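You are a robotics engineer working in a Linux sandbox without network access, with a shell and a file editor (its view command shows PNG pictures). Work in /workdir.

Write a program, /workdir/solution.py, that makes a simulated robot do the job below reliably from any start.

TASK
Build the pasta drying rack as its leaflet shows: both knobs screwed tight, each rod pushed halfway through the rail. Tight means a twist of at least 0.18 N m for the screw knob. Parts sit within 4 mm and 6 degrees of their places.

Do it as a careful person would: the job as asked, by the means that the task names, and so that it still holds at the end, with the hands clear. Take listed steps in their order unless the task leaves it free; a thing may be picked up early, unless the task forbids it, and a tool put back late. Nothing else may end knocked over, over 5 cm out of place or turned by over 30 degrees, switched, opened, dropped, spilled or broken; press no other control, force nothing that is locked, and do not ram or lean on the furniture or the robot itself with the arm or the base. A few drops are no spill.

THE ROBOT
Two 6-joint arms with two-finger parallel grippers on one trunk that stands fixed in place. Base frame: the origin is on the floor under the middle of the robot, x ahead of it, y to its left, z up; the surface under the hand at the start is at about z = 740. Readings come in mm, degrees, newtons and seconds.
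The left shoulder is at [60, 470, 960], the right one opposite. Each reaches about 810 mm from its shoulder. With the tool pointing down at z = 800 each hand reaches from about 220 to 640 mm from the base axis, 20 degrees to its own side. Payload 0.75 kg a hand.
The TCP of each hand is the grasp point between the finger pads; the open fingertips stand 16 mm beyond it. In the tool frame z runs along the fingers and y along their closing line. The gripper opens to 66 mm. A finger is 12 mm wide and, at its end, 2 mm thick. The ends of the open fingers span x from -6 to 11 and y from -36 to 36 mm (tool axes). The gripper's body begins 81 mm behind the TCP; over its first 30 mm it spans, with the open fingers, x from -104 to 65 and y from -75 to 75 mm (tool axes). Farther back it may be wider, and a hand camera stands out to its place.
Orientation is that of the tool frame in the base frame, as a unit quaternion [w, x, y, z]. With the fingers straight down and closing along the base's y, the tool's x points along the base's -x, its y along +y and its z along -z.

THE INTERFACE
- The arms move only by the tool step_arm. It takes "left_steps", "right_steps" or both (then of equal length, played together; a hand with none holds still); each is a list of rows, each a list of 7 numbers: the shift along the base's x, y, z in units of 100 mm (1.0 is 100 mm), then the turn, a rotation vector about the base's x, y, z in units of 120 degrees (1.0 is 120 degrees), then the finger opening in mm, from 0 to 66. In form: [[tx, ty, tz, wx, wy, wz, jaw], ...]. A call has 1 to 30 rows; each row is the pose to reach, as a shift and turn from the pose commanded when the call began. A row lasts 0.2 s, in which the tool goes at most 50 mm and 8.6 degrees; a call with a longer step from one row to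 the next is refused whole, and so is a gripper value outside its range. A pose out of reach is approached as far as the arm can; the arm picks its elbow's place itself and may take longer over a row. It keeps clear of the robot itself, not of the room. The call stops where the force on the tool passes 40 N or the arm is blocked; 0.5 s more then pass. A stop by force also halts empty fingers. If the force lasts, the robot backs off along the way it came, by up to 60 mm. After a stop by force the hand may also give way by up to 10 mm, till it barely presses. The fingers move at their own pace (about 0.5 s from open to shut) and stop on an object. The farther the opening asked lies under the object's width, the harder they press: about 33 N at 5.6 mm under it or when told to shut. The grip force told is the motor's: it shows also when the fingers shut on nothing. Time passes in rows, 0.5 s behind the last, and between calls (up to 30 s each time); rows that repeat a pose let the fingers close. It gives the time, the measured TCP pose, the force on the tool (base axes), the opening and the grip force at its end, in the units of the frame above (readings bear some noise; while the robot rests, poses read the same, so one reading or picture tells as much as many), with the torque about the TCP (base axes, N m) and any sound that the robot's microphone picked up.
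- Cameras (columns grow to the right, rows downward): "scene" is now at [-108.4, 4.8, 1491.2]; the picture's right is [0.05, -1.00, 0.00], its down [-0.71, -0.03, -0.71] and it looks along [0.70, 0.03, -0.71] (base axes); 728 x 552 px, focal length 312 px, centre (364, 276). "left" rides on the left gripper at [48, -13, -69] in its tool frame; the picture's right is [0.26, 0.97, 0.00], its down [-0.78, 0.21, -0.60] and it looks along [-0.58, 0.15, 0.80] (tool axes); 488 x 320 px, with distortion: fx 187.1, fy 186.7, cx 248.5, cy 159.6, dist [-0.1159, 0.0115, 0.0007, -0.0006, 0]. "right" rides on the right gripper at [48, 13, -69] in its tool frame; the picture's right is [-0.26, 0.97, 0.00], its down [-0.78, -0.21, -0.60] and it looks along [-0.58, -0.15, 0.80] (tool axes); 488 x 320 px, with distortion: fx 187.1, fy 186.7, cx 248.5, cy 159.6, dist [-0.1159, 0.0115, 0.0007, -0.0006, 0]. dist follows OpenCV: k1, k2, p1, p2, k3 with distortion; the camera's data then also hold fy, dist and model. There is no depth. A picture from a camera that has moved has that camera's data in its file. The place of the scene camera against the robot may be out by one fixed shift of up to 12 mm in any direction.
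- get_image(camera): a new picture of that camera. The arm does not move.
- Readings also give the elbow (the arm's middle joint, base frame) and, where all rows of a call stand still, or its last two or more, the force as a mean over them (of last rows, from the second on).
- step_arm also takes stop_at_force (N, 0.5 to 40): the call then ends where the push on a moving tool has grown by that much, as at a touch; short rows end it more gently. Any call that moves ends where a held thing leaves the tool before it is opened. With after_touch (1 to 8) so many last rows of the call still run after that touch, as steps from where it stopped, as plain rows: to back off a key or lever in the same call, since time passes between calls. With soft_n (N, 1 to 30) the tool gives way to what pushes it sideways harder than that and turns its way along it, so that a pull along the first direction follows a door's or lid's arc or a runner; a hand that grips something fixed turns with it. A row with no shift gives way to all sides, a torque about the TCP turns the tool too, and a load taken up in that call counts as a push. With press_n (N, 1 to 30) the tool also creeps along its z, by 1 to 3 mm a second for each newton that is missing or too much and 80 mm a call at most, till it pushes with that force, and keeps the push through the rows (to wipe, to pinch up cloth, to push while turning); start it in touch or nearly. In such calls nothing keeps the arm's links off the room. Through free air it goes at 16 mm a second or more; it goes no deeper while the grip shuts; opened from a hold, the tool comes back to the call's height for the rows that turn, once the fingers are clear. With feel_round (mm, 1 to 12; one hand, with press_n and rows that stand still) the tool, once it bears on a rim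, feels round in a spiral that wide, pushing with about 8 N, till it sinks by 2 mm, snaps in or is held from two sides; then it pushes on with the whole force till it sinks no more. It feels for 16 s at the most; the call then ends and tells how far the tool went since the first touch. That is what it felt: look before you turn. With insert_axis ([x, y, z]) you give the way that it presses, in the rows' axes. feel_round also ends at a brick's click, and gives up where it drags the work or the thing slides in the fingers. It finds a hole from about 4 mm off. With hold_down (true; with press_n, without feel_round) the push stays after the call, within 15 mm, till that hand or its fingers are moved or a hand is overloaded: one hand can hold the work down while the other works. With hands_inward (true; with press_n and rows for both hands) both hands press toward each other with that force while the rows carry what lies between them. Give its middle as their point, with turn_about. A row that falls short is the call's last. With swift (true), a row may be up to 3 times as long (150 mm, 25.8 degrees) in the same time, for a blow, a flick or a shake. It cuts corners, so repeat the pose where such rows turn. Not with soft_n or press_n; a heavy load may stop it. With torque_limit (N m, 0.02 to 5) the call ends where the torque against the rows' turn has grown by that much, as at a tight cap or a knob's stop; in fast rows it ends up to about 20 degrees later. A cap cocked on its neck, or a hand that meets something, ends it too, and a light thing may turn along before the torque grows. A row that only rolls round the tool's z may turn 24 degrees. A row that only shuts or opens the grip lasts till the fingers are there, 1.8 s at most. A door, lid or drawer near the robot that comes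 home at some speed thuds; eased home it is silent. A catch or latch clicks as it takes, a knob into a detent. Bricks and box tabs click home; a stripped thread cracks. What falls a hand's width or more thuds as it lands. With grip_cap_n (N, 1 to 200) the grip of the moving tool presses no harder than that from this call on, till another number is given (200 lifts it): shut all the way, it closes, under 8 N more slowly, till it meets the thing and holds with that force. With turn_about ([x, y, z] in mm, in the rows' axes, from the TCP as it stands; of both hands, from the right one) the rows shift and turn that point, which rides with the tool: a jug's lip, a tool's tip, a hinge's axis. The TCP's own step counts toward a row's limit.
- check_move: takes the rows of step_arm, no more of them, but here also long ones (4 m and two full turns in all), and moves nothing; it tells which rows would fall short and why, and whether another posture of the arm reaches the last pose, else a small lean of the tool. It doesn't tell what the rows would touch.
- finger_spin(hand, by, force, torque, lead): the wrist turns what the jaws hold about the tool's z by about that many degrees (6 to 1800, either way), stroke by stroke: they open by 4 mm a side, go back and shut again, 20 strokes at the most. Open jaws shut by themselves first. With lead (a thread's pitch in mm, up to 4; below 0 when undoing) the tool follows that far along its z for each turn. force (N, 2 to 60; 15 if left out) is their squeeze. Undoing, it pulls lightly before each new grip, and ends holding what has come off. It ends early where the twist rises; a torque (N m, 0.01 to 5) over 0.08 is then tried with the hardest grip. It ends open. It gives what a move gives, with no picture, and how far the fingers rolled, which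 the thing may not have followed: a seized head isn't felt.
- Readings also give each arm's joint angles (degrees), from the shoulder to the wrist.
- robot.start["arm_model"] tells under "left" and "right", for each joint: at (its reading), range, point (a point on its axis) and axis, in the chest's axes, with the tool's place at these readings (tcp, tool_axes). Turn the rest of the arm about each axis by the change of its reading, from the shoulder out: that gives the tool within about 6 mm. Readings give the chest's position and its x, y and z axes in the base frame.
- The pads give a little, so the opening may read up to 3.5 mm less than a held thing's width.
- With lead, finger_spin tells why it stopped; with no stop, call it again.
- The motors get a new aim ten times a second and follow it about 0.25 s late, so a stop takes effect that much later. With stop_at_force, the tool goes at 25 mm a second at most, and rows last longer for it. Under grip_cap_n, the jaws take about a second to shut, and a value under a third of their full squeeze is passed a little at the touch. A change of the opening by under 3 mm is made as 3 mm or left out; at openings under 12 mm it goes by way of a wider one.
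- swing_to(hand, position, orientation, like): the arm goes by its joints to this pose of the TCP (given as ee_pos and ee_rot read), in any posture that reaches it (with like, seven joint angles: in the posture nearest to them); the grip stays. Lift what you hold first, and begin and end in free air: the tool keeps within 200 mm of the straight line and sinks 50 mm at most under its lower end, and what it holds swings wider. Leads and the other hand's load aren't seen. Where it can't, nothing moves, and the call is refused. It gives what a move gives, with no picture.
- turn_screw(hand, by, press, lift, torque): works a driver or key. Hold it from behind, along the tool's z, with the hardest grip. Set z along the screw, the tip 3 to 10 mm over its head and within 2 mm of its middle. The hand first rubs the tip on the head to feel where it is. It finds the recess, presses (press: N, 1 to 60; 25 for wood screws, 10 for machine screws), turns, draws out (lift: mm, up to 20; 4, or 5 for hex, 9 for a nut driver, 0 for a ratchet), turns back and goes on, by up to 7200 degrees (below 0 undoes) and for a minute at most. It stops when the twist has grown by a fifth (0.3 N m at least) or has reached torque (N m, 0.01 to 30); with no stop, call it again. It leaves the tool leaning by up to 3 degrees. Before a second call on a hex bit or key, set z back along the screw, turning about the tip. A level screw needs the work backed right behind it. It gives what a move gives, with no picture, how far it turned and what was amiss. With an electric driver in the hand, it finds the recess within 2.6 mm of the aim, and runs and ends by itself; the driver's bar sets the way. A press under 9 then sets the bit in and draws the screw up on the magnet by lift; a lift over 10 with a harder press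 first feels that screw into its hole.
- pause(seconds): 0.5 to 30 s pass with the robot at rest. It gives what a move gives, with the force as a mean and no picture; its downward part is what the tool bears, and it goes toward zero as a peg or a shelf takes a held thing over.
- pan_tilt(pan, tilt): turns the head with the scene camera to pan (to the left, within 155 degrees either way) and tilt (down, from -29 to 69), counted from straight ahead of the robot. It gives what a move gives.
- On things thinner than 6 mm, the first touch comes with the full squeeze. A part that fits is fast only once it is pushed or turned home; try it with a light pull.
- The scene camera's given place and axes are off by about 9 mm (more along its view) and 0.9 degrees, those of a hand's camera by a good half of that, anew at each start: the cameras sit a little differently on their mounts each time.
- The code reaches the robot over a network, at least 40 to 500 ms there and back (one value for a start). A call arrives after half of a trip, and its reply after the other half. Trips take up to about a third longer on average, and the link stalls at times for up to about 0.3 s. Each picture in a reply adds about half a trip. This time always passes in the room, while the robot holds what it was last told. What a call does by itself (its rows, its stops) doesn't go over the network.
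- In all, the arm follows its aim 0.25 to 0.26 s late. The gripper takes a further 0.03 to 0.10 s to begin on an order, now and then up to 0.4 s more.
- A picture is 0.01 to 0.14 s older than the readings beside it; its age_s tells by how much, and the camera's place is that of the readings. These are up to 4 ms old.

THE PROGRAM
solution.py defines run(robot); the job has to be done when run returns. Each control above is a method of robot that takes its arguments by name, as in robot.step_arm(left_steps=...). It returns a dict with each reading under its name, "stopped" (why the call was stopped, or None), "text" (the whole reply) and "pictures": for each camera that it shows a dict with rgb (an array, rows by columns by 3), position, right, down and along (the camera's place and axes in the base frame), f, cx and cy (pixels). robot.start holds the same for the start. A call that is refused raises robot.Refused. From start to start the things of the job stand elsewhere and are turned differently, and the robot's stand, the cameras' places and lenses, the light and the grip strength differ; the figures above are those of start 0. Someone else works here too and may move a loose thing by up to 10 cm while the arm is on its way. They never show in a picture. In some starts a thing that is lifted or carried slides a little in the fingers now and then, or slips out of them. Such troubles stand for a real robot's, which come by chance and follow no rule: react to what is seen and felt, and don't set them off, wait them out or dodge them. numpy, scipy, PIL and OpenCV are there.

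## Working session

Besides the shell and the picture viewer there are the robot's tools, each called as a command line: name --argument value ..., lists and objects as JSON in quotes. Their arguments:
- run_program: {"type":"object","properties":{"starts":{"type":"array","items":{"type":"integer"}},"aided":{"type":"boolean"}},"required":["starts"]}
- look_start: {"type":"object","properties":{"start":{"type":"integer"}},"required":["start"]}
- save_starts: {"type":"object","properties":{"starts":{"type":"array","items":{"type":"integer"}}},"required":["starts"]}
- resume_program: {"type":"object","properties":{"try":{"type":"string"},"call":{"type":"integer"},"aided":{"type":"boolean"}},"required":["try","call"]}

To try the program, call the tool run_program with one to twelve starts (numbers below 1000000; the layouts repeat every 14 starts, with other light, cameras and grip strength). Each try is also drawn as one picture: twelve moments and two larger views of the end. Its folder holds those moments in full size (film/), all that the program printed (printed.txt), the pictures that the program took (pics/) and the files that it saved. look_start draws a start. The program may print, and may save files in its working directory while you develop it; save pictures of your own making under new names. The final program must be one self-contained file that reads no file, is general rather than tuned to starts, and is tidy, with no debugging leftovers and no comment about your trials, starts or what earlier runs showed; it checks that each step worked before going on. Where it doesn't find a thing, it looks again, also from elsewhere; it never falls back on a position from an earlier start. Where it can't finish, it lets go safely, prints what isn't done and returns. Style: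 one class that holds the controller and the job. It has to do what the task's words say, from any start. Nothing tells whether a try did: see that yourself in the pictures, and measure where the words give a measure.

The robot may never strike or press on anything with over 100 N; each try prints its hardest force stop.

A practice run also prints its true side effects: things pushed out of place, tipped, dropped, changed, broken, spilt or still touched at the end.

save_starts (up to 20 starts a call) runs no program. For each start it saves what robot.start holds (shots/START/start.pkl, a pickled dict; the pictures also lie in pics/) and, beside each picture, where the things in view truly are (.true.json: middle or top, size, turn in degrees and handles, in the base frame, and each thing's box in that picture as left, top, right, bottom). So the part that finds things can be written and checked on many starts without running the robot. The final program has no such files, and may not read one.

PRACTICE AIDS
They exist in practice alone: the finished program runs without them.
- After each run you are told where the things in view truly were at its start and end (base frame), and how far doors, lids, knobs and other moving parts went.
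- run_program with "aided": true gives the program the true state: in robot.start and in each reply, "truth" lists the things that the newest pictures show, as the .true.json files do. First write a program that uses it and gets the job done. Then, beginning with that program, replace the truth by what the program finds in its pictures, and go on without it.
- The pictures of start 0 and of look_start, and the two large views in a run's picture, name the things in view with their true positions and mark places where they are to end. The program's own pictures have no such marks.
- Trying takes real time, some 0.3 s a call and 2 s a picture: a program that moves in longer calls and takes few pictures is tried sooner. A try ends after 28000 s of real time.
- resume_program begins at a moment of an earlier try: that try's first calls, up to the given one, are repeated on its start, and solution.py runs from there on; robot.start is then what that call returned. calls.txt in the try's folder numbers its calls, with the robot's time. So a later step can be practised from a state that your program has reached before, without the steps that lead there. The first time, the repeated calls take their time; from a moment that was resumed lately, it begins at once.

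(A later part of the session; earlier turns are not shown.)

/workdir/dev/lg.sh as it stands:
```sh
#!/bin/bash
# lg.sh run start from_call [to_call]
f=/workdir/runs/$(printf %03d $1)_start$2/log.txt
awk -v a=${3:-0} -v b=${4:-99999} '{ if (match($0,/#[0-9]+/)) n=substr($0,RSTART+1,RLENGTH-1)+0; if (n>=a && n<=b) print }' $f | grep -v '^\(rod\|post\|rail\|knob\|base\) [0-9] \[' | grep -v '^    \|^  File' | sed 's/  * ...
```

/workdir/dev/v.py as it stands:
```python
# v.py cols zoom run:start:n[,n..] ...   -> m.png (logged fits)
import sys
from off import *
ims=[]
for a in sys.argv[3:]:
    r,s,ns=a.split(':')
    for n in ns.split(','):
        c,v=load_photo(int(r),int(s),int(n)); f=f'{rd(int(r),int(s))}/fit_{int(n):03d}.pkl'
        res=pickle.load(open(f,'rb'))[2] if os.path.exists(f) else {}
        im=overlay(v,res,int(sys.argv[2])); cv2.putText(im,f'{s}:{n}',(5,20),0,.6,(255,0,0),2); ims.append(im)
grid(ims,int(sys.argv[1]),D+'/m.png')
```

View /workdir/dev/m.png

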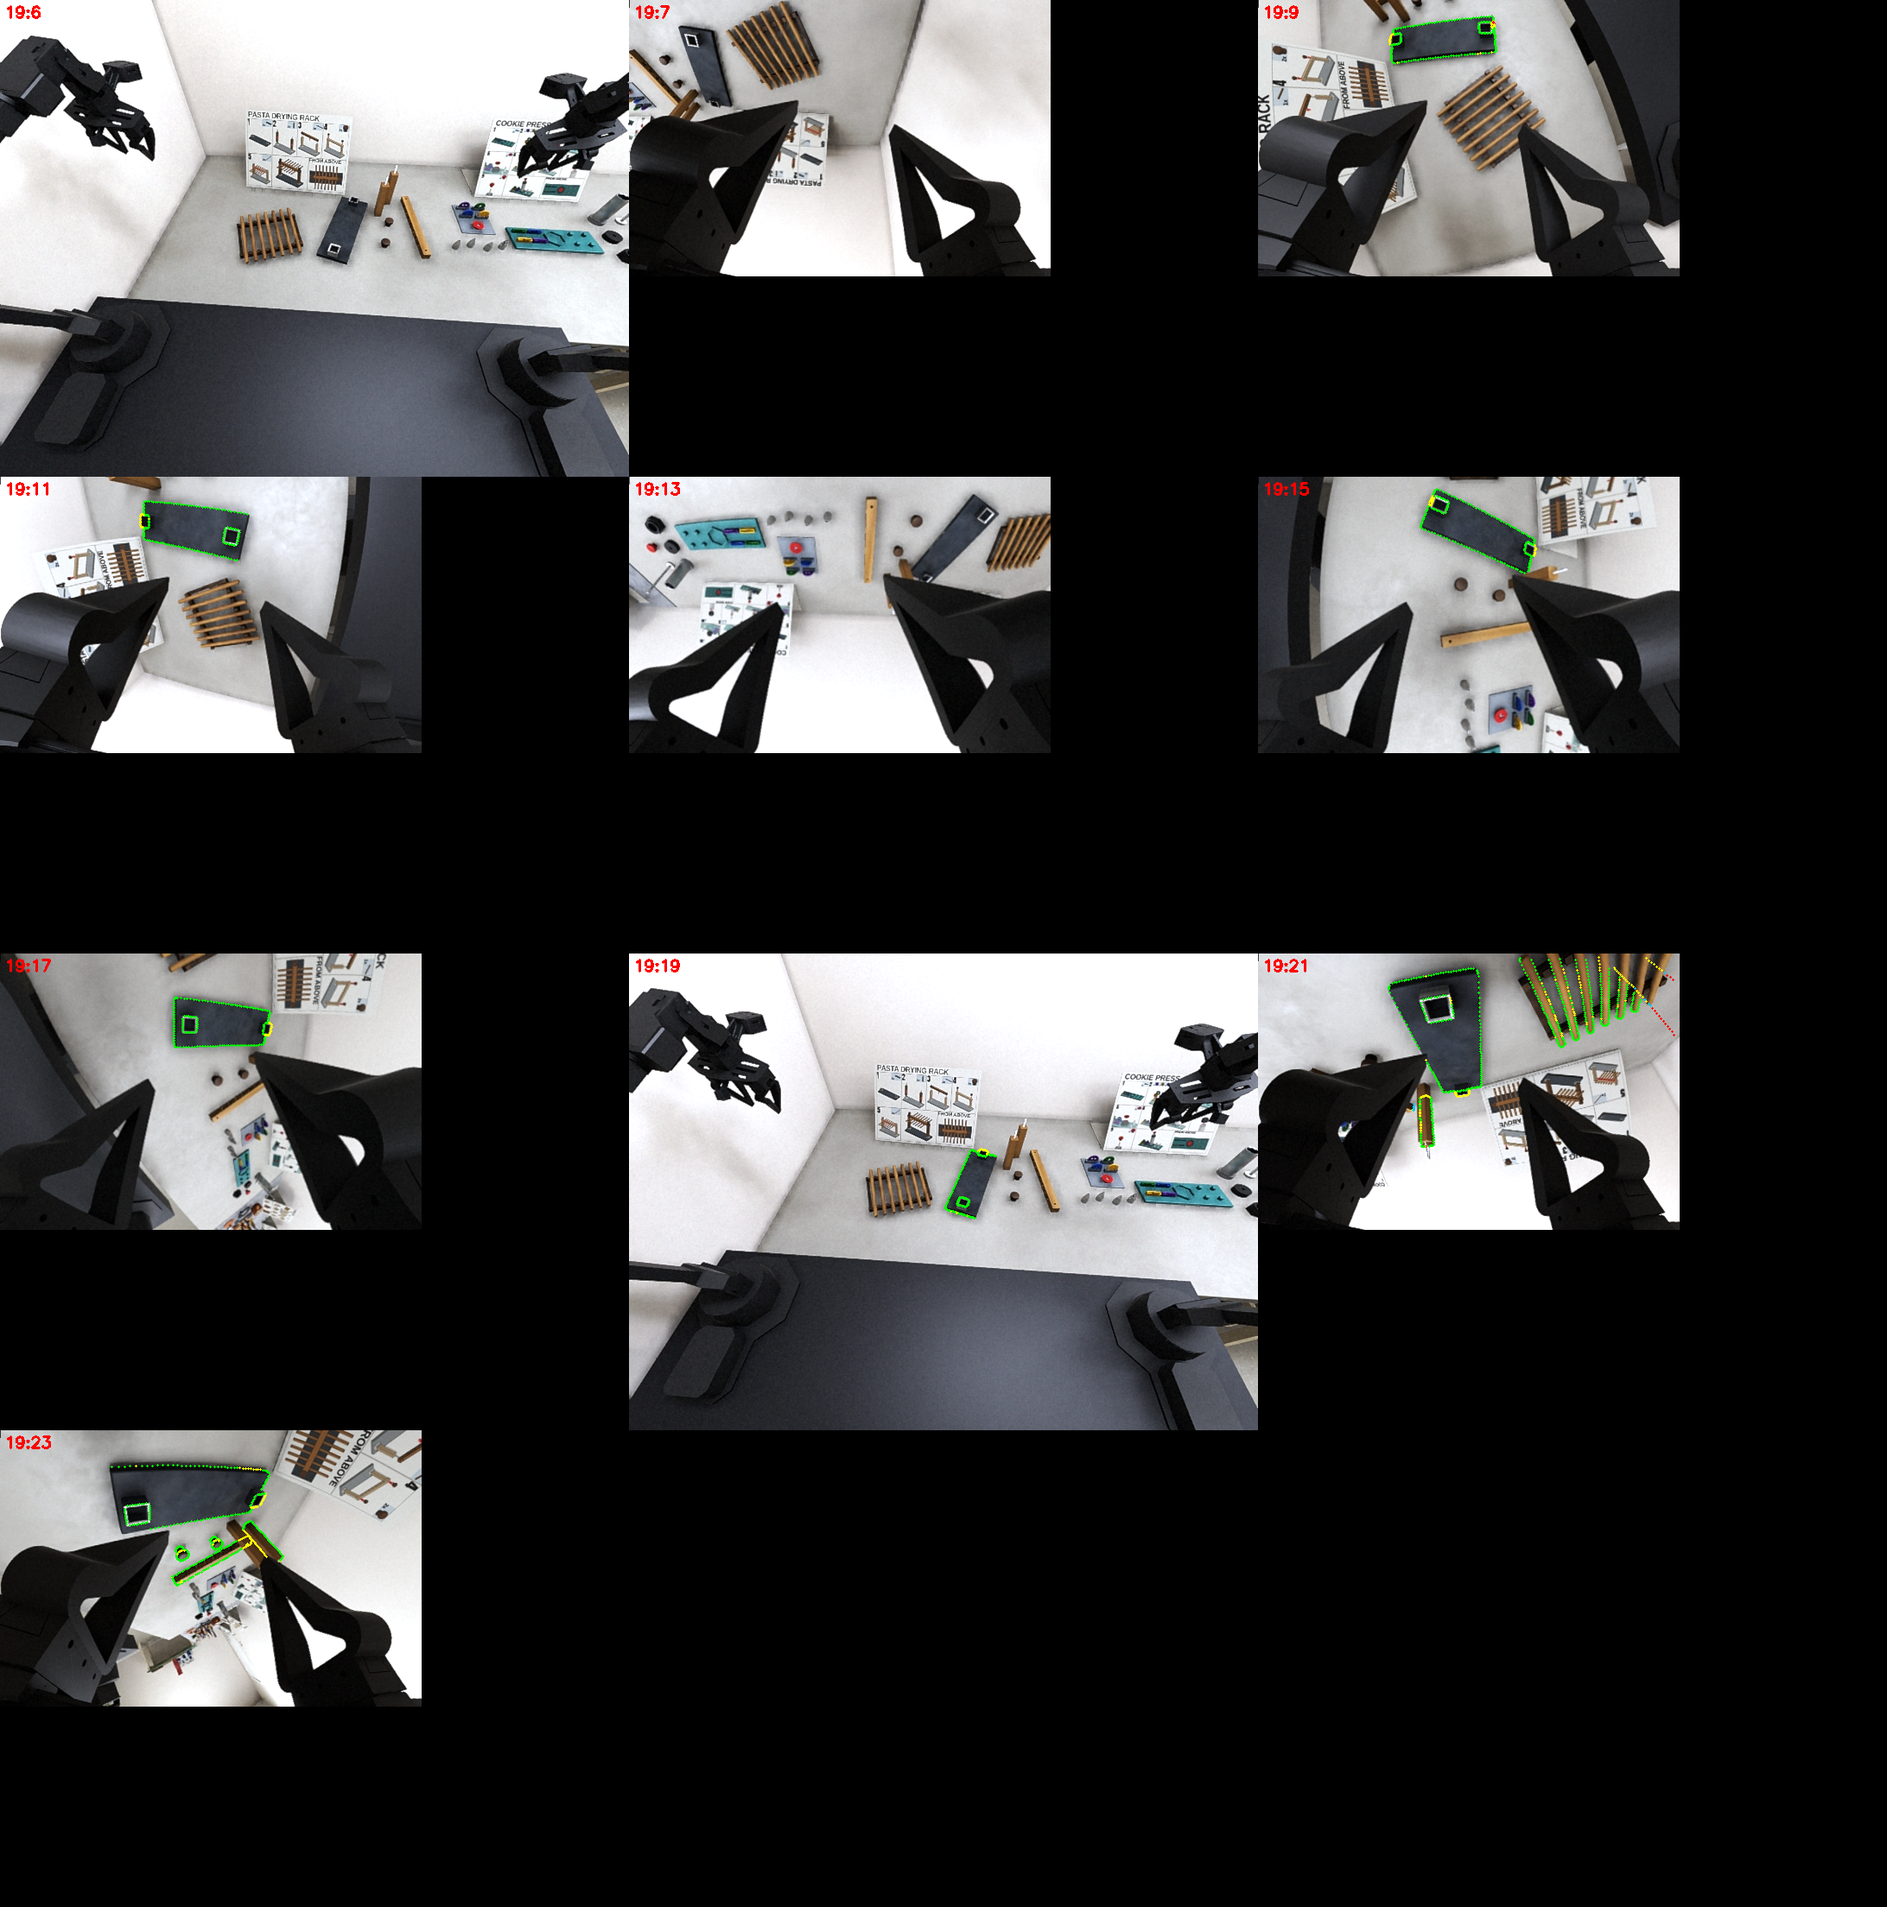

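```bash
cd /workdir && dev/lg.sh 20 15 432 540 | cut -c1-260 | sed 's/rod[0-9]:[0-9]*\/[0-9]* //g'
```

```text
 #432 look left dcam [0 0.2 0.1 0 0.1 0.1] base1:40/45 rail1:17/17 knob1:31/47(1.5mm,0.4d)
 final [0.1 -0.1 172.6 0 0.1 0]
== CHECKPOINT set_rod call 432 t=781.8
 #433 drive left t=787.1 (5.3) at [374.1 439.2 843.9] err [-1.4 0.5 -0.7] dq [0 0.1 0.1 -0.1 0.2 0.3] F [7.4, -0.3, -3.6] w 66.0 
 #434 look left dcam [0.2 0 -0.2 0 0.1 -0] rod7:77/96
 #435 drive left t=789.6 (2.5) at [378.2 435.9 794.5] err [-0.9 -0.1 -2.4] dq [0.1 0.5 -0.1 -0.1 0.1 -0] F [0.3, 0.8, 3.7] w 22.1 
 #436 look left dcam [0 0 -0.2 0 -0.2 -0.1] base1:30/38M(5.4mm,0.2d) rod7:60/69
 #437 drive left t=791.9 (2.3) at [378.7 434.5 781.1] err [-1.2 -0.4 -0] dq [0.1 -0.1 0.2 -0.2 0 0.1] F [1.7, 0.9, 3.0] w 22.1 
 #438 drive left t=793.6 (1.7) at [380.1 432 766] err [-1 -2.1 0.7] dq [0.3 -0.2 0.2 0.4 -0.1 -0.5] F [-3.8, 0.1, 3.9] w 22.1 
 #439 drive left t=795.0 (1.4) at [381.3 433.4 765.8] err [0.2 -0.7 0.6] dq [0.1 -0.1 0 0.1 -0.1 -0.1] F [-6.1, 0.5, 1.8] w 22.1 
 #441 drive left t=798.0 (1.7) at [382.6 434.1 781.3] err [1 0.4 0.4] dq [0 -0.1 0.1 -0.2 -0.4 0.2] F [1.0, -0.7, -7.1] w 10.6 
 #442 drive left t=799.9 (1.9) at [383.7 434.6 815.1] err [1.1 0.5 -1.1] dq [-0.1 0.4 -0.3 -0.1 0.1 -0.1] F [1.0, -0.8, -6.5] w 10.6 
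 #443 look left dcam [0 0.1 -0.1 0 -0.1 -0] base1:48/81w7 post2:18/21M(1.8mm,0.7d) rod7:29/30
 #444 drive left t=808.5 (8.6) at [154.7 -23.1 924.4] err [-0.8 2.4 -2.4] dq [0.1 -0.3 1 -0.2 -0.6 0.4] F [0.4, -1.2, 2.7] w 10.6 
 #445 look left dcam [0 0 0 0 0 0] rod7:30/30
 #446 drive right t=813.7 (5.2) at [321.4 -145.4 976.4] err [2.4 -3.2 -2.5] dq [-0.8 0.2 0.5 1.2 0 -1.4] F [0.9, -0.6, 3.8] w 51.8 
 #447 drive left t=815.2 (1.5) at [168.1 -26.4 924.5] err [-1.3 0 -2.6] dq [0.2 0.3 0 -0.1 0 0.3] F [-2.6, 10.2, -0.6] w 10.6 
 #448 look left dcam [0 0 0 0 0 -0] rod7:30/30
 #449 look right dcam [0.4 0.1 -0.4 0 0 -0.1] base1:78/88(5.5mm,0.4d) rail1:17/32(5.7mm,0.5d) post1:57/59(5.6mm,0.6d) rod7:68/75(1.5mm,1.2d)
 offset [140.1 -5.2 -0.7 -0.2 0.9 0.3] sd [0.39, 0.7, 0.91, 0.62, 0.35, 0.23]
 #450 drive left t=818.5 (3.3) at [179.3 -30.8 925.3] err [-0.3 0.8 -1.3] dq [0 0 0.2 0.1 -0.1 -0.2] F [-2.1, 9.2, -2.0] w 10.6 
 #451 look left dcam [0 0 0 0 0 0] rod7:29/30
 #452 look right dcam [0.1 0.2 -0.2 0 0 -0] base1:78/87 rail1:21/35 post1:59/60 rod7:68/77
 offset [128.8 -0.8 -1.3 -0.1 -0.1 -0.3] sd [0.29, 0.59, 0.82, 0.62, 0.33, 0.2]
 #453 drive left t=822.1 (3.6) at [186.8 -33.6 925] err [-5 -1.2 -2.1] dq [0.4 0.3 -0.1 0.5 0 0.1] F [-5.8, 11.2, -1.8] w 10.6 
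 #454 look left dcam [0.1 0 0 0 0 0.1] rod7:29/30
 #455 look right dcam [0 0 0 0 0 0] base1:77/87(1.0mm,0.5d) rail1:11/24!(1.0mm,0.5d) post1:53/56M(2.1mm,0.5d) rod7:59/70M
 offset [123.1 -0.3 -2.3 0 -0.1 -0.4] sd [1.63, 2.12, 1.17, 1.18, 0.77, 1.06]
 #456 drive left t=825.7 (3.6) at [159 -32.7 928.7] err [2.2 -0.8 1.2] dq [-0.3 0 -0.3 0.2 0 -0.5] F [1.6, -12.3, -0.1] w 10.6 
 #457 drive left t=827.2 (1.5) at [170.7 -33.2 926.1] err [-0.1 -0.4 -1.5] dq [-0.1 0.3 -0.2 0.3 0.1 -0.3] F [-2.0, 10.5, -1.5] w 10.6 
 #458 look left dcam [0 -0.1 0 0 0 -0] rod7:30/30
 #459 look right dcam [0 0.1 0.1 0 0 -0] base1:76/86M(1.2mm,0.4d) rail1:15/29(1.2mm,0.4d) post1:60/61(1.9mm,0.4d) rod7:67/76
 offset [136.9 1.6 -1.6 -0.1 -0.4 0.2] sd [0.34, 0.74, 0.88, 1.18, 0.36, 0.28]
 #460 drive left t=830.1 (2.9) at [179.3 -31.5 926.3] err [-0.6 0.1 -1.1] dq [0 0.2 -0.1 0 0.2 0.3] F [-1.5, 7.4, -0.4] w 10.6 
 #461 look left dcam [0 -0.1 0 0 0 -0] rod7:30/30
 #462 look right dcam [0 0.1 0.1 0 0 0] base1:77/88 rail1:19/32 post1:60/61 rod7:69/77
 offset [129 -0.4 -1.2 -0.2 -0.2 0.3] sd [0.27, 0.61, 0.79, 1.18, 0.33, 0.23]
 #463 drive left t=833.7 (3.6) at [191.6 -32.8 927.6] err [-0.2 -0.4 0.1] dq [0.1 0.1 -0.1 -0.1 0.1 0.3] F [-2.4, 10.7, -1.6] w 10.6 
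 #464 look left dcam [0 0.1 -0.1 0 -0.1 -0] base1:15/15 rod7:29/30
 #465 look right dcam [0.1 0 0.1 0 0 -0] base1:78/88 rail1:19/35 post1:59/61 rod7:57/67
 offset [116.3 0.3 0.1 0.1 0 0.4] sd [0.26, 0.46, 0.66, 1.17, 0.29, 0.17]
 #466 drive left t=837.2 (3.5) at [213.9 -34.7 926.7] err [-0.9 -0.8 -1.1] dq [0.1 0.1 0 0 -0.2 0.5] F [-2.9, 10.2, -1.7] w 10.6 
 #467 look left dcam [0 0 0 0 0 -0] base1:58/58 rod7:29/30
 #468 look right dcam [0 0.1 0 0 0 0] base1:77/88(2.2mm,0.8d) rail1:16/30M(2.2mm,0.8d) post1:57/60(2.2mm,0.8d) rod7:55/62
 offset [93.2 -0.4 -0.5 0.2 0.1 1.1] sd [0.36, 0.61, 0.57, 1.17, 0.29, 0.24]
 #469 drive left t=841.4 (4.2) at [257.9 -38.1 926.8] err [-1.1 -0.1 -1] dq [0.1 0 0.2 0.1 -0.2 0.6] F [-4.6, 13.2, -1.8] w 10.6 
 #470 look left dcam [0.1 0 0 0 -0.1 0.1] base1:80/100(1.3mm,0.4d) post2:11/13(2.0mm,0.4d) rod7:27/30
 #471 look right dcam [-0.1 0.1 0 0 0 0] base1:75/87(1.3mm,0.4d) rail1:14/25M(1.4mm,0.4d) post1:60/62(2.0mm,0.4d) rod7:57/62M(0.9mm,0.8d)
 offset [50.3 0.1 -0.8 0.2 0.5 0.2] sd [1.01, 0.62, 0.57, 1.54, 0.65, 0.7]
 #472 drive left t=846.3 (4.9) at [308.6 -41.5 927] err [0.5 -0.2 -1.2] dq [0 -0.1 0.5 -0.2 -0.6 0.3] F [-5.8, 14.3, -3.3] w 10.6 
 #473 look left dcam [-0.3 0.7 0 0 0 0] base1:70/85 rail1:11/18 post1:26/29 post2:32/59 rod7:27/30
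 #474 look right dcam [0.1 0.1 0.1 0 0 0.1] base1:52/54 rail1:12/23 post1:59/61 rod7:63/65
 offset [-0.8 -0.3 -0.2 0.1 0.7 0] sd [0.29, 0.33, 0.4, 1.54, 0.29, 0.18]
 #475 drive left t=849.3 (3.0) at [309.5 -41.5 927.2] err [0.5 -0.4 -0.3] dq [0 0.2 -0.2 -0.1 0.1 0.1] F [-5.7, 11.3, -0.8] w 10.6 
 #477 drive left t=852.6 (1.7) at [309.1 -40.3 948.1] err [0.8 -0.4 1.1] dq [0 -0.1 0 0 -0.2 0] F [0.8, 0.6, -3.7] w 21.4 
 #478 drive left t=854.5 (1.9) at [307.4 -37.4 977.5] err [0.2 0 -0.3] dq [0 0 0 0 0 0] F [0.1, -1.6, -4.0] w 21.4 
 #479 look left dcam [-0.2 0.3 0.1 -0.1 0 -0] base1:93/110 rail1:15/24 post1:47/51 post2:32/55 rod7:57/58
 #480 look right dcam [0.1 0.1 -0.1 0 0 0] base1:79/88 rail1:15/31M post1:57/59 rod7:70/73
 final [-1.6 -0.4 -0.9 0.1 0.4 -0.4]
== CHECKPOINT set_rod call 480 t=854.5
 #481 drive left t=860.6 (6.1) at [359.3 413.3 844] err [1.2 -1.7 -0.1] dq [0.3 0.1 -0.1 0.1 -0.3 0.4] F [8.5, -2.1, -3.3] w 66.0 
 #482 look left dcam [0.3 -0.2 -0.2 0 0.1 0] rod5:82/96
 #483 drive left t=863.0 (2.4) at [360.6 411.7 796.5] err [-1.4 0 -0.4] dq [0 -0.1 0.3 0.1 -0.2 -0.2] F [0.5, 0.8, 4.3] w 21.8 
 #484 look left dcam [0.2 0.1 -0.3 0 -0.1 -0.1] base1:16/22M(4.9mm,0.4d) rod5:62/68
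 #485 drive left t=865.2 (2.2) at [360 411.9 781.2] err [-2.9 1.3 -0] dq [-0.2 -0.1 0.2 0 0.6 -0.3] F [-4.6, 0.9, 3.1] w 21.8 
 #486 drive left t=866.6 (1.4) at [361 410.9 781.1] err [-1.8 0.4 -0.1] dq [0.2 -0.1 0.1 -0.6 0.3 0.6] F [-4.7, 2.1, 3.9] w 21.8 
 #487 drive left t=867.9 (1.3) at [362.3 410.1 781.1] err [-0.6 -0.5 -0.1] dq [0.1 0 0 -0.1 0.1 0.1] F [-4.9, -0.9, 3.2] w 21.8 
 #488 drive left t=869.6 (1.7) at [363.1 409.9 765.2] err [-0.8 0.1 -0.1] dq [0 0 0.1 0 0 -0.1] F [-4.1, -0.2, 3.6] w 21.8 
 #490 drive left t=872.7 (1.8) at [364.9 411.3 780.2] err [0.5 0.9 0.6] dq [-0.1 -0.2 0.1 -0.2 -0.2 -0.2] F [0.6, -0.4, -7.2] w 10.6 
 #491 drive left t=874.7 (2.0) at [364.7 411.4 815.7] err [-0.2 0.2 0.6] dq [0 -0.1 0 0 0.2 0.2] F [-0.4, 0.7, -7.3] w 10.6 
 #492 look left dcam [0 0 -0.1 0 0 -0] base1:35/54 post2:27/29M(2.6mm,0.9d) rod5:29/29
 #493 drive left t=881.3 (6.6) at [158.6 7.4 927.9] err [2.7 0.3 2] dq [-0.3 -0.1 -0.2 0 0.3 -0.4] F [-1.8, 8.0, -0.8] w 10.6 
 #494 look left dcam [0 0 0 0 0 -0] rod5:29/30
 #495 drive right t=887.5 (6.2) at [337.2 -147.5 994.5] err [2.1 -2.6 -3.4] dq [-0.4 0.5 -0.2 -0.5 0.4 -0.3] F [-8.4, -4.6, -3.2] w 51.8 
 #496 drive left t=889.1 (1.6) at [169.8 6.9 926.3] err [0.1 0.7 0.1] dq [0 -0.1 0.1 0.1 0 0.1] F [-1.4, 7.4, -0.5] w 10.6 
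 #497 look left dcam [0 0 0 0 0 0] rod5:29/30
 #498 look right dcam [0.1 -0.1 0 0 0.1 0] base1:116/121(3.6mm,0.1d) rail1:44/65(3.5mm,0.1d) post1:60/62(3.6mm,0.1d) post2:10/25!(3.6mm,0.1d) rod5:59/72(1.5mm,0.5d)
 offset [-139.6 4.4 2.4 0 -0.2 0.1] sd [0.48, 0.83, 0.73, 0.62, 0.28, 0.21]
 #499 drive left t=892.2 (3.1) at [179.3 1.6 923.8] err [-1.8 -0.2 -1.6] dq [0.3 0 0.4 -0.3 -0.6 0.5] F [-2.3, 8.4, -0.5] w 10.6 
 #500 look left dcam [0 0 0 0 0 0] rod5:29/29
 #501 look right dcam [0 0 0 0 0 0] base1:113/114 rail1:42/63 post1:60/62 post2:7/16! rod5:55/75
 offset [-129.7 0.4 -1.4 -0.1 -0.1 0.1] sd [0.46, 0.75, 0.66, 0.62, 0.26, 0.19]
 #502 drive left t=896.0 (3.8) at [190 -0.3 925.3] err [-3 -1.2 -0.2] dq [0.3 0.2 -0.2 0.3 0.2 0.1] F [-4.0, 10.0, -0.9] w 10.6 
 #503 look left dcam [0.1 0 0 0 0 0] base1:12/12 rod5:29/29
 #504 look right dcam [0.1 -0.1 0.1 0 0 0] base1:111/114(1.6mm,0.1d) rail1:48/66M(1.8mm,0.1d) post1:61/64(1.5mm,0.1d) post2:7/17!(1.7mm,0.1d) rod5:54/72
 offset [-120.8 -0.6 -0.8 0 0.1 0.1] sd [0.47, 0.87, 0.59, 0.62, 0.25, 0.22]
 #505 drive left t=900.1 (4.1) at [157.4 1.8 927.6] err [-0.5 -1.5 1.7] dq [0 0 -0.3 0.1 0.1 -0.1] F [2.6, -11.2, -1.1] w 10.6 
 #506 drive left t=901.6 (1.5) at [172.3 1.3 925.1] err [0.5 -0.9 -0.8] dq [-0.1 0.2 -0.2 0.3 -0.1 -0.5] F [-1.6, 7.2, -0.5] w 10.6 
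 #507 look left dcam [0 0.1 0 0 0 0] rod5:29/29
 #508 look right dcam [-0.3 0.1 0 -0.1 -0.1 -0] base1:110/111 rail1:42/65 post1:61/63 post2:11/24 rod5:57/70M
 offset [-137.9 -1.1 -0.4 0 -0.5 -0.3] sd [0.53, 1.16, 0.76, 1.17, 0.41, 0.93]
 #509 drive left t=904.6 (3.0) at [181.8 0.4 925.8] err [-0.5 -1.2 -0.4] dq [0.1 0.3 -0.5 0.1 0.3 -0.1] F [-2.6, 8.6, -1.4] w 10.6 
 #510 look left dcam [0 0 0 0 0 0] rod5:29/29
 #511 look right dcam [-0.2 0.2 -0.1 0 0 -0] base1:111/111 rail1:42/65 post1:60/62 post2:7/16! rod5:59/76
 offset [-128.3 -0.6 -0.5 0.1 0.2 0] sd [0.39, 0.72, 0.63, 1.17, 0.26, 0.24]
 #512 drive left t=908.5 (3.9) at [190.7 -0.2 926.8] err [-3.2 -0.6 0.6] dq [0.2 0 -0.1 0.4 0.2 -0.1] F [-4.8, 9.7, -1.1] w 10.6 
 #513 look left dcam [0 0.1 0 0 0 0] rod5:29/29
 #514 look right dcam [0 0 0 0 0 -0] base1:112/113(1.1mm,0.1d) rail1:47/67M(1.3mm,0.1d) post1:62/64(1.0mm,0.1d) post2:7/16!(1.1mm,0.1d) rod5:53/72
 offset [-120.5 0 -0.4 0 0.3 -0.1] sd [0.45, 0.92, 0.59, 1.17, 0.25, 0.24]
 #515 drive left t=912.5 (4.0) at [157.6 0.6 928.2] err [-0.6 -2 1.7] dq [0.1 0.1 -0.5 0 0.2 -0.1] F [1.4, -10.6, -0.5] w 10.6 
 #516 drive right t=914.4 (1.9) at [347.4 -138.4 1017.9] err [1.5 -1.3 -0.4] dq [-0.2 0.1 -0.3 -0.6 0.2 0.3] F [8.3, 5.2, 1.0] w 51.8 
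 #517 drive left t=915.9 (1.5) at [171.6 2.4 926.2] err [-0.7 0.9 -0.4] dq [0 -0.2 0.3 0.1 -0.2 0.1] F [-2.2, 8.3, -0.9] w 10.6 
 #518 look left dcam [0 0.1 0 0 0 0] rod5:29/30
 #519 look right dcam [0 0.2 0.2 -0.1 -0.1 -0.1] base1:57/65 rail1:28/58 post1:61/63 post2:14/29 rod5:33/38
 offset [-138.7 0.4 0.3 0 0.1 0.1] sd [0.34, 0.7, 0.63, 1.17, 0.24, 0.2]
 #520 drive left t=918.9 (3.0) at [182.2 1.9 926.1] err [-0.1 0.7 -0] dq [0 -0.1 0.2 0 -0.1 0.1] F [-3.1, 8.4, -1.0] w 10.6 
 #521 look left dcam [0 0 0 0 0 0] rod5:29/29
 #522 look right dcam [-0.1 0.2 0.1 0 -0.1 0] base1:59/59 rail1:29/60 post1:60/63 post2:7/21! rod5:29/41
 offset [-128.1 0.9 0.3 -0.1 0.1 0.2] sd [0.34, 0.65, 0.58, 1.17, 0.24, 0.19]
 #523 drive left t=922.7 (3.8) at [193.7 0 925.6] err [-0.4 -0.4 -0.5] dq [-0.1 0.1 0 0.3 0 -0.1] F [-2.5, 8.7, -1.0] w 10.6 
 #524 look left dcam [0 0 0 0 0 0] base1:11/11 rod5:29/29
 #525 look right dcam [-0.1 0 0 0 0 0] base1:59/59 rail1:29/56 post1:61/62 post2:7/21! rod5:29/34
 offset [-116.3 -0.1 -0.3 -0.2 0.3 0.2] sd [0.34, 0.54, 0.52, 1.17, 0.23, 0.17]
 #526 drive left t=926.2 (3.5) at [216.9 -1.2 927.1] err [-0.1 0.2 1.1] dq [-0.1 -0.1 -0.1 0.4 0.2 -0.2] F [-2.8, 8.5, -1.7] w 10.6 
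 #527 look left dcam [0 0 0.1 0 0 -0] base1:52/52 rod5:29/29
 #528 look right dcam [0.1 0 0 0 0 0] base1:58/58 rail1:27/55 post1:61/62 post2:6/20! rod5:30/36
 offset [-93.2 0.2 0.8 -0.2 0.4 0.1] sd [0.34, 0.48, 0.45, 1.17, 0.23, 0.14]
 #529 drive left t=930.4 (4.2) at [262.2 -4.2 926.5] err [0.3 0.5 0.3] dq [-0.1 -0.1 0.2 0.1 -0.1 -0.1] F [-4.8, 8.4, -1.7] w 10.6 
 #530 look left dcam [0 0 0.1 0 0 -0] base1:68/68 rod5:28/29
 #531 look right dcam [0.1 0.1 0 0 0 -0] base1:56/57 rail1:30/55 post1:61/62 post2:7/21! rod5:36/41
 offset [-47.7 0.6 0.2 -0.1 0.2 -0] sd [0.3, 0.44, 0.36, 1.17, 0.22, 0.12]
 #532 drive left t=935.1 (4.7) at [309.3 -8.8 926.8] err [-0.3 -0.6 0.5] dq [-0.1 0.3 -0.6 0.4 0.6 -0.1] F [-6.7, 10.1, -2.3] w 10.6 
 #533 look left dcam [0.1 0 0.2 -0.1 0 0] base1:38/44 rail1:16/17 post1:18/20 post2:20/38 rod5:25/29
 #534 look right dcam [0.1 -0.1 -0.1 0 0 -0] base1:57/57 rail1:22/47 post1:61/62 post2:5/15! rod5:57/60
 offset [-0.4 -0.3 0.3 0.1 0.4 0.1] sd [0.22, 0.3, 0.29, 1.16, 0.21, 0.11]
 #535 drive left t=938.0 (2.9) at [310.1 -9 926.7] err [0.9 -0.5 -0.2] dq [0 0.1 -0.2 -0.1 0 0] F [-3.4, 5.6, 0.0] w 10.6 
 #537 drive left t=941.0 (1.7) at [309.8 -6.1 948.3] err [0.4 -0.7 1.8] dq [0 -0.2 0 0 -0.2 -0.1] F [0.4, -0.4, -4.4] w 21.4 
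 #538 drive left t=943.0 (2.0) at [310.3 -0.3 979.2] err [1.7 0.3 1.4] dq [-0.2 0.1 -0.4 0 0.3 -0.1] F [0.8, -3.3, -3.3] w 21.4 
 #539 look left dcam [0 0.1 0.2 0 0 -0] base1:76/77 rail1:17/23 post1:25/27 post2:39/50 rod5:60/60
 #540 look right dcam [0 0.1 0 0 0 0] base1:57/57 rail1:31/56 post1:62/63 post2:8/21! rod5:64/67
 final [-0.1 -0.3 -0.5 0.1 0.1 0]
== CHECKPOINT set_rod call 540 t=943.0
```

```bash
cd /workdir && dev/lg.sh 20 22 128 212 | cut -c1-230 | sed 's/rod[0-9]:[^ ]* //g; s/ dq \[[^]]*\]//; s/dcam \[[^]]*\]//' | grep -v "look right" | head -120
```

```text
== CHECKPOINT move_base call 128 t=214.8
== CHECKPOINT set_post call 128 t=214.8
 #129 drive right t=218.9 (4.1) at [633.3 -283.1 934.8] err [0.3 -2.2 0.5] F [-10.9, -1.2, 0.7] w 65.7 
 #131 drive right t=220.4 (1.5) at [649.9 -254.7 897] err [0 0.7 -0.4] F [-11.7, -3.5, 0.2] w 49.8 
 #133 drive right t=221.8 (1.4) at [655.9 -246.9 885.3] err [0.5 -0.3 0.2] F [-11.8, -3.4, 2.0] w 49.8 
 #134 drive right t=223.2 (1.4) at [660.4 -238.8 871.8] err [-0.6 -0.8 -1] F [-11.4, -4.0, 1.6] w 49.8 
 #136 drive right t=225.6 (1.4) at [659.5 -238.1 883.2] err [-2.4 0.5 -4] F [0.2, 0.6, -7.3] w 25.1 
 #137 drive right t=227.1 (1.5) at [658.3 -238 915.1] err [-1.2 0.1 -3.1] F [0.3, -0.2, -6.2] w 25.1 
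 #139 drive left t=230.6 (3.5) at [358.9 426 1181.4] err [-1 0.1 0.8] F [-0.3, 0.0, -4.8] w 55.4 
 #140 drive right t=234.0 (3.4) at [370 151.2 943.2] err [0 -0.8 1.2] F [-10.0, -15.9, -2.5] w 25.1 
 #142 drive left t=237.2 (3.2) at [380.5 264.5 864.7] err [0.4 -0.4 2.9] F [2.1, -0.3, 3.9] w 55.4 
 #143 drive right t=238.4 (1.2) at [371.3 152.8 927.9] err [1.3 0.8 -0.2] F [0.7, 1.8, 2.0] w 25.1 
 #145 look left  base1:108/168 rail1:30/45 post1:38/48 post2:35/45M(4.7mm,2.5d)
 offset [-5.4 2.5 34.9 1.4 1.1 1.6] sd [0.68, 3.07, 1.96, 1.62, 0.4, 1.01]
 #146 drive right t=240.2 (1.8) at [368.7 151.5 916.7] err [0.5 -0.1 -2.9] F [10.4, 18.2, -0.9] w 25.1 
 #148 look left  base1:101/164 rail1:34/45 post1:40/49 post2:38/55
 offset [2.4 -3 27 -1.6 -0.9 -0.1] sd [0.31, 0.89, 0.56, 0.51, 0.15, 0.71]
 #149 drive right t=242.5 (2.3) at [369.2 152.5 910.9] err [0.8 1.1 5.3] F [-7.1, -14.1, -0.8] w 25.1 
 #151 look left  base1:97/163 rail1:30/45 post1:42/49 post2:33/41M(8.5mm,3.9d)
 offset [-3.1 7.1 20.5 3.5 0.9 0.9] sd [0.95, 4.71, 2.56, 2.05, 0.46, 1.15]
 #152 drive right t=245.0 (2.5) at [370.3 149 908.2] err [2.6 -1.8 -34.2] F [20.4, 30.4, -5.6] w 25.1 
 #153 drive right t=246.4 (1.4) at [369.7 147.9 908.2] err [2 -2.9 -20.3] F [14.2, 21.0, -6.1] w 25.1 
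 #155 look left  base1:100/164 rail1:28/45 post1:41/49 post2:33/40(0.3mm,1.0d)
 offset [-1.1 -1.6 17.9 -1.9 -0.3 1.7] sd [0.3, 1.21, 0.63, 0.47, 0.15, 0.97]
 #156 drive right t=248.1 (1.7) at [366.2 148.6 908.9] err [-1.1 -1.4 -8.7] F [-7.9, -14.6, -7.1] w 25.1 
 #158 look left  base1:103/164 rail1:30/45 post1:40/47 post2:34/42M(2.8mm,1.5d)
 offset [-2.2 4.3 17.7 0.5 1.7 1.6] sd [0.87, 4.89, 2.55, 2.12, 0.43, 1.25]
 #159 drive right t=249.8 (1.7) at [368.7 150.3 909] err [1.4 -0.9 2.7] F [-8.0, -16.4, -1.7] w 25.1 
 #161 look left  base1:93/153 rail1:28/45 post1:38/47 post2:34/40(0.7mm,1.1d)
 offset [-1.1 -3.8 19.2 -1.6 0.3 2.6] sd [0.21, 0.87, 0.52, 0.51, 0.16, 0.98]
 #162 drive right t=252.6 (2.8) at [365.9 150.4 948.7] err [-0.8 0.5 6.3] F [0.5, 0.1, -5.7] w 25.4 
 #163 drive left t=254.5 (1.9) at [350.2 240.5 830.2] err [1.2 -0.1 -0.5] F [2.7, 0.2, 2.3] w 55.4 
 #164 drive right t=255.9 (1.4) at [365.4 151.1 933.2] err [-1.3 1.2 4.8] F [1.2, 1.8, 3.0] w 25.4 
 #166 look left  base1:52/98 rail1:20/45w8 post2:53/56M(6.1mm,1.4d)
 offset [2.8 -2.4 41.2 -2.9 0.1 -1.4] sd [1.29, 1.84, 0.64, 0.95, 0.56, 1.2]
 #167 drive right t=257.8 (1.9) at [368.4 155.8 923.1] err [0.1 0.7 3.7] F [-9.8, -17.6, -2.5] w 25.4 
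 #169 look left  base1:39/88 rail1:21/45w11 post2:54/58(1.5mm,1.2d)
 offset [0.7 -1.6 31.8 -0.1 0.1 -3] sd [0.38, 0.53, 0.37, 0.3, 0.17, 0.94]
 #170 drive right t=260.4 (2.6) at [370 155.8 912.1] err [1.3 2 6.6] F [-4.3, -6.3, 5.2] w 25.1 
 #172 look left  base1:23/73! rail1:24/48w12! post2:45/46M(3.6mm,1.6d)
 offset [1.8 -1.8 22.2 0.2 -0.9 -0.5] sd [1.47, 2.09, 2.52, 1.06, 0.65, 1.27]
 #173 drive right t=262.9 (2.5) at [368.6 153.3 947] err [-0.1 -0.2 4.4] F [-0.9, -0.2, -5.6] w 25.1 
 #174 drive right t=264.1 (1.2) at [369.3 154.9 932.3] err [0.7 1.4 3.7] F [0.9, 3.8, 3.5] w 25.1 
 #176 look left  base1:54/100 rail1:22/47w10 post2:53/55(1.0mm,0.2d)
 offset [0.2 -3.6 41.7 -0.8 0 -1.4] sd [0.36, 0.51, 0.3, 0.26, 0.14, 0.84]
 #177 drive right t=266.0 (1.9) at [367.6 154.1 919] err [-1.4 1.1 1.5] F [1.4, 2.8, 2.6] w 25.1 
 #179 look left  base1:39/83 rail1:21/43w11 post2:54/58
 offset [3 -1.3 28.6 -0.3 -0.4 -0.3] sd [0.24, 0.37, 0.27, 0.22, 0.12, 0.66]
 #180 drive right t=268.3 (2.3) at [370.1 155.1 911.8] err [1 2.2 6.4] F [6.5, 9.6, 10.1] w 25.1 
 #182 look left  base1:27/82! rail1:22/45w11 post2:43/46
 offset [3.2 -0.7 21.6 0.6 -1.6 -0.6] sd [0.25, 0.52, 0.4, 0.29, 0.14, 0.93]
 #183 drive right t=271.0 (2.7) at [368.3 154.3 945.2] err [-0.5 1.8 2.9] F [1.3, 1.1, -5.8] w 25.1 
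 #184 drive left t=272.5 (1.5) at [309.1 246.1 852.9] err [0.7 -0.1 0.1] F [6.4, -0.4, -6.3] w 55.4 
 #185 drive right t=273.7 (1.2) at [369.1 152.5 932.9] err [0.2 -0.1 4.6] F [10.9, 17.6, 0.1] w 25.1 
 #187 look left  base1:60/114 rail1:33/52 post1:97/108 post2:53/57
 offset [0.3 -0.8 42.7 -0.7 0 -0.1] sd [0.3, 0.34, 0.3, 0.2, 0.13, 0.73]
 #188 drive right t=275.6 (1.9) at [368.6 152.8 916.2] err [-0.3 -0.1 -1.2] F [2.5, 3.4, 2.0] w 25.1 
 #190 look left  base1:43/101 rail1:32/52 post1:96/108 post2:59/62
 offset [0.8 0.2 26.3 -0.2 0.1 0.1] sd [0.3, 0.31, 0.29, 0.17, 0.12, 0.63]
 #191 drive right t=277.7 (2.1) at [369.1 152.4 910.4] err [0.3 -0.6 5.1] F [-6.6, -11.6, 4.4] w 25.1 
 #193 look left  base1:50/101 rail1:35/52 post1:94/108 post2:48/49
 offset [0.3 0.4 20.4 -0.3 0.1 -0] sd [0.23, 0.25, 0.26, 0.15, 0.11, 0.58]
 #194 drive right t=280.2 (2.5) at [368 153.3 936.2] err [-1.1 0.5 -6.1] F [-7.8, -13.8, -3.4] w 25.1 
 #195 drive right t=281.2 (1.0) at [368.8 153.5 929.3] err [-0.2 0.6 1] F [10.4, 19.4, -0.3] w 25.1 
 #197 look left  base1:58/111 rail1:33/53 post1:93/108 post2:54/58
 offset [0.7 -0.5 39.3 -0.1 0 -0.4] sd [0.29, 0.27, 0.27, 0.14, 0.11, 0.53]
 #198 drive right t=283.1 (1.9) at [369.3 153.1 918.2] err [0.2 0.2 0.9] F [1.8, 1.4, 2.7] w 25.1 
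 #200 look left  base1:50/101 rail1:35/53 post1:96/108 post2:57/61
 offset [0.2 0.1 27.9 -0.1 0.1 -0.4] sd [0.29, 0.26, 0.27, 0.13, 0.11, 0.49]
 #201 drive right t=285.5 (2.4) at [370.2 152.8 904.8] err [1 -0.3 -0.6] F [0.4, -0.9, 3.1] w 25.1 
 #203 look left  base1:49/101 rail1:35/53 post1:92/108 post2:44/47
 offset [0.3 0.5 14.8 -0.1 -0.2 -0.2] sd [0.21, 0.22, 0.25, 0.13, 0.11, 0.46]
 #204 drive right t=287.7 (2.2) at [369.8 153.4 890.3] err [0.6 0.3 3.9] F [1.6, 1.4, 5.8] w 25.1 
 #206 look left  base1:46/100 rail1:36/53 post1:94/108 post2:40/43
 offset [-0.1 -0.4 0.2 -0.3 -0.1 0.1] sd [0.18, 0.21, 0.24, 0.12, 0.1, 0.44]
 #207 drive right t=289.2 (1.5) at [369.6 153.4 890.2] err [0.3 0.6 -0.4] F [-3.3, -8.3, 3.3] w 25.1 
 #209 drive right t=291.6 (1.5) at [367.6 142.6 910.1] err [0.9 0.8 4] F [10.4, 17.5, -0.6] w 50.2 
 #210 drive right t=292.9 (1.3) at [365.3 124.9 935.5] err [-0.6 0.9 2] F [9.5, 16.0, 0.4] w 50.2 
 #212 look left  base1:48/100 rail1:36/53 post1:95/108 post2:49/53
 final [0.1 -0.6 0 -0.1 -0.1 0.2]
== CHECKPOINT set_post call 212 t=292.9
```

```bash
cd /workdir && dev/lg.sh 20 26 652 690 | cut -c1-230 | sed 's/rod[1-57]:[^ ]* //g; s/ dq \[[^]]*\]//; s/dcam \[[^]]*\]//' ; dev/lg.sh 20 27 235 240 | cut -c1-300; tail -14 runs/020_start23/log.txt;  dev/lg.sh 20 23 0 20 | grep search
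```

```text
 #652 look right  rail1:30/41 rod5:72/82
 final [-1.7 0 -0.3 -0.1 -0.3 -0.1]
== CHECKPOINT set_rod call 652 t=910.3
== CHECKPOINT relocate rod 6 call 652 t=910.3
 #653 drive left t=915.3 (5.0) at [401.5 411.7 845.4] err [-1.2 -1 0.9] F [0.9, -0.9, 4.0] w 66.1 
 #654 look left  rod6:72/74
 #655 drive left t=917.1 (1.8) at [403 413.8 796.9] err [0.5 1.1 0.5] F [1.9, -0.5, 3.9] w 22.0 
 #656 look left  rod6:70/70
 #657 drive left t=918.6 (1.5) at [402.6 412.5 780.9] err [0.1 -0.1 0.5] F [2.3, 0.6, 3.6] w 22.0 
 #658 drive left t=920.1 (1.5) at [402 412.6 763.5] err [-0.4 0 -1] F [-0.5, -0.9, 3.5] w 22.0 
 #660 drive left t=922.6 (1.5) at [400.4 413.4 778] err [-1.4 0.7 -0.2] F [1.3, 0.4, -6.6] w 10.5 
 #661 drive left t=924.3 (1.7) at [399.6 413.8 813.1] err [-0.8 0.4 0.1] F [-0.3, 0.1, -6.7] w 10.5 
 #662 look left  rod6:19/23
 #663 drive left t=928.5 (4.2) at [549.4 431.8 794.5] err [-1 -0.8 -2.3] F [-9.8, 0.3, 0.8] w 10.5 
 #664 look left  rod6:22/22
 #665 drive left t=930.4 (1.9) at [552.1 432.2 761.8] err [1.6 -0.4 -0] F [1.8, -0.1, 2.9] w 10.5 
 #666 drive left t=932.0 (1.6) at [551 432.4 755.1] err [0.5 -0.2 4.8] F [-3.0, 1.7, 18.3] w 10.5 
 #668 drive left t=934.5 (1.5) at [554 435.6 773.9] err [-1.2 0.2 -1.9] F [4.6, 0.5, -5.2] w 36.4 
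 #669 drive left t=936.4 (1.9) at [554 435.5 813.9] err [0.7 0 0.1] F [-0.4, 1.2, -5.5] w 36.4 
 #670 look left  rod6:66/74
== CHECKPOINT set_rod call 670 t=936.4
 #672 drive left t=943.1 (6.7) at [524.5 478.1 839.2] err [1 -0.4 2.1] F [8.9, 0.2, -2.6] w 66.1 
 #673 look left  rod6:64/96
 #674 drive left t=945.0 (1.9) at [524.3 474.4 789.3] err [-1.3 -0.5 0] F [1.7, -0.1, 4.3] w 22.0 
 #675 look left  rod6:72/95
 #676 drive left t=946.8 (1.8) at [524.3 473.8 771.8] err [-2.1 0.1 -1.6] F [-8.3, -0.6, 3.6] w 22.0 
 #677 drive left t=947.8 (1.0) at [526 472.5 772.4] err [-0.3 -1.3 -1] F [-6.5, -1.1, 2.5] w 22.0 
 #678 drive left t=948.9 (1.1) at [526.6 472.6 772.5] err [0.3 -1.1 -0.8] F [-9.0, -0.4, 1.5] w 22.0 
 #679 drive left t=950.4 (1.5) at [526.8 474.2 757.6] err [-0.3 1.7 0.2] F [-8.2, 0.4, 3.0] w 22.0 
 #680 drive left t=951.4 (1.0) at [527.2 473.1 758] err [0.1 0.6 0.6] F [-6.5, 0.0, 2.4] w 22.0 
 #682 drive left t=953.9 (1.4) at [528.9 472.7 774.8] err [1.4 0 1.7] F [1.8, 0.5, -5.2] w 10.5 
 #683 drive left t=955.6 (1.7) at [529.1 472.9 809.4] err [0.2 0.2 -0.4] F [-0.2, -0.6, -4.8] w 10.5 
 #684 look left  base1:35/53M(3.7mm,0.9d) rod6:22/22
 #685 drive right t=960.4 (4.8) at [355.6 -411.5 1177.2] err [-1.7 3.4 0.3] F [2.2, 0.9, -2.8] w 52.1 
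SETBACK the left arm found no free way
== CHECKPOINT recover call 685 t=960.4
 #688 drive left t=964.6 (1.5) at [544.8 460.3 802.4] err [-0.5 0.6 -0.8] F [-9.9, 0.0, 0.8] w 10.5 
 #689 look left  base1:13/24M(3.5mm,0.5d) rod6:22/22
 #690 drive left t=966.6 (2.0) at [545.4 460.8 767.8] err [0.2 1.2 -0.5] F [-7.8, 0.7, 2.5] w 10.5 
 #235 look left dcam [0.2 0 -0.1 0 0.1 0] post1:40/40 post2:19/20 rail1:87/94
 final [-0.1 -0.1 0.1 -0.2 -0.1 0.2]
== CHECKPOINT set_knob call 235 t=364.2
 #237 drive right t=372.3 (8.1) at [579.5 -562.5 845.2] err [-1.3 -1.1 -1.1] dq [-0.1 -0.1 0.5 0 -0.2 -0] F [-11.7, 3.0, -0.3] w 65.5 
 #238 look right dcam [0 0 0 0 0 -0] knob2:13/50!
SETBACK the knob 2 is not where it was
== CHECKPOINT recover call 238 t=372.3
SETBACK the left arm found no free way home
== CHECKPOINT recover call 239 t=373.5
== CHECKPOINT end call 561 t=783.0
base 1 [360.5  38.5 740.    0.1   0.1 -96.9]
rail 1 [360.3  37.9 920.1  -0.    0.2 -97.1]
post 1 [376.2 167.5 758.2  -0.    0.   82.7]
post 2 [344.7 -90.4 758.    0.2  -0.   -7.6]
rod 1 [505.7 310.1 757.3   0.4  -0.  177.7]
rod 2 [506.6 340.  757.7   0.    0.2  -2.3]
rod 3 [507.8 370.3 757.9   0.4  -0.  177.7]
rod 4 [508.9 400.4 758.2   0.3  -0.  177.6]
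rod 5 [513.5 491.8 757.1   0.    0.2  -2.5]
rod 6 [510.1 430.6 758.3   0.    0.2  -2.5]
rod 7 [511.6 461.  758.1   0.3  -0.  177.6]
knob 1 [344.5 -90.9 930.9   0.1  -0.1  -7.6]
knob 2 [771.1 218.7 740.   -0.   -0.  -91.8]
 search base 1/1 in 0.9s [454.8 114 740 -84.2]
 search rail 1/1 in 5.1s [525.5 -212.3 752 178.7]
 search post 2/2 in 4.8s [647.9 -36.1 740 -98.4] [706.2 -68.9 740 -91.1]
 search rod 7/7 in 7.7s [507.5 309 758 177.2] [508.4 338.8 758 -2.6] [509.6 369 758 177.5] [511.8 398.8 758 177.3] [517.4 492.1 758 -2.2] [512.7 428.9 758 -2.8] [514.3 458.9 758 177.5]
 search knob 2/2 in 6.4s [520.9 -333.7 740 54.1] [766.1 219.4 740 -90.4]
```

```bash
cd /workdir/dev && python3 v.py 2 2 20:15:500,501,519,533 
```

```text
(no output)
```

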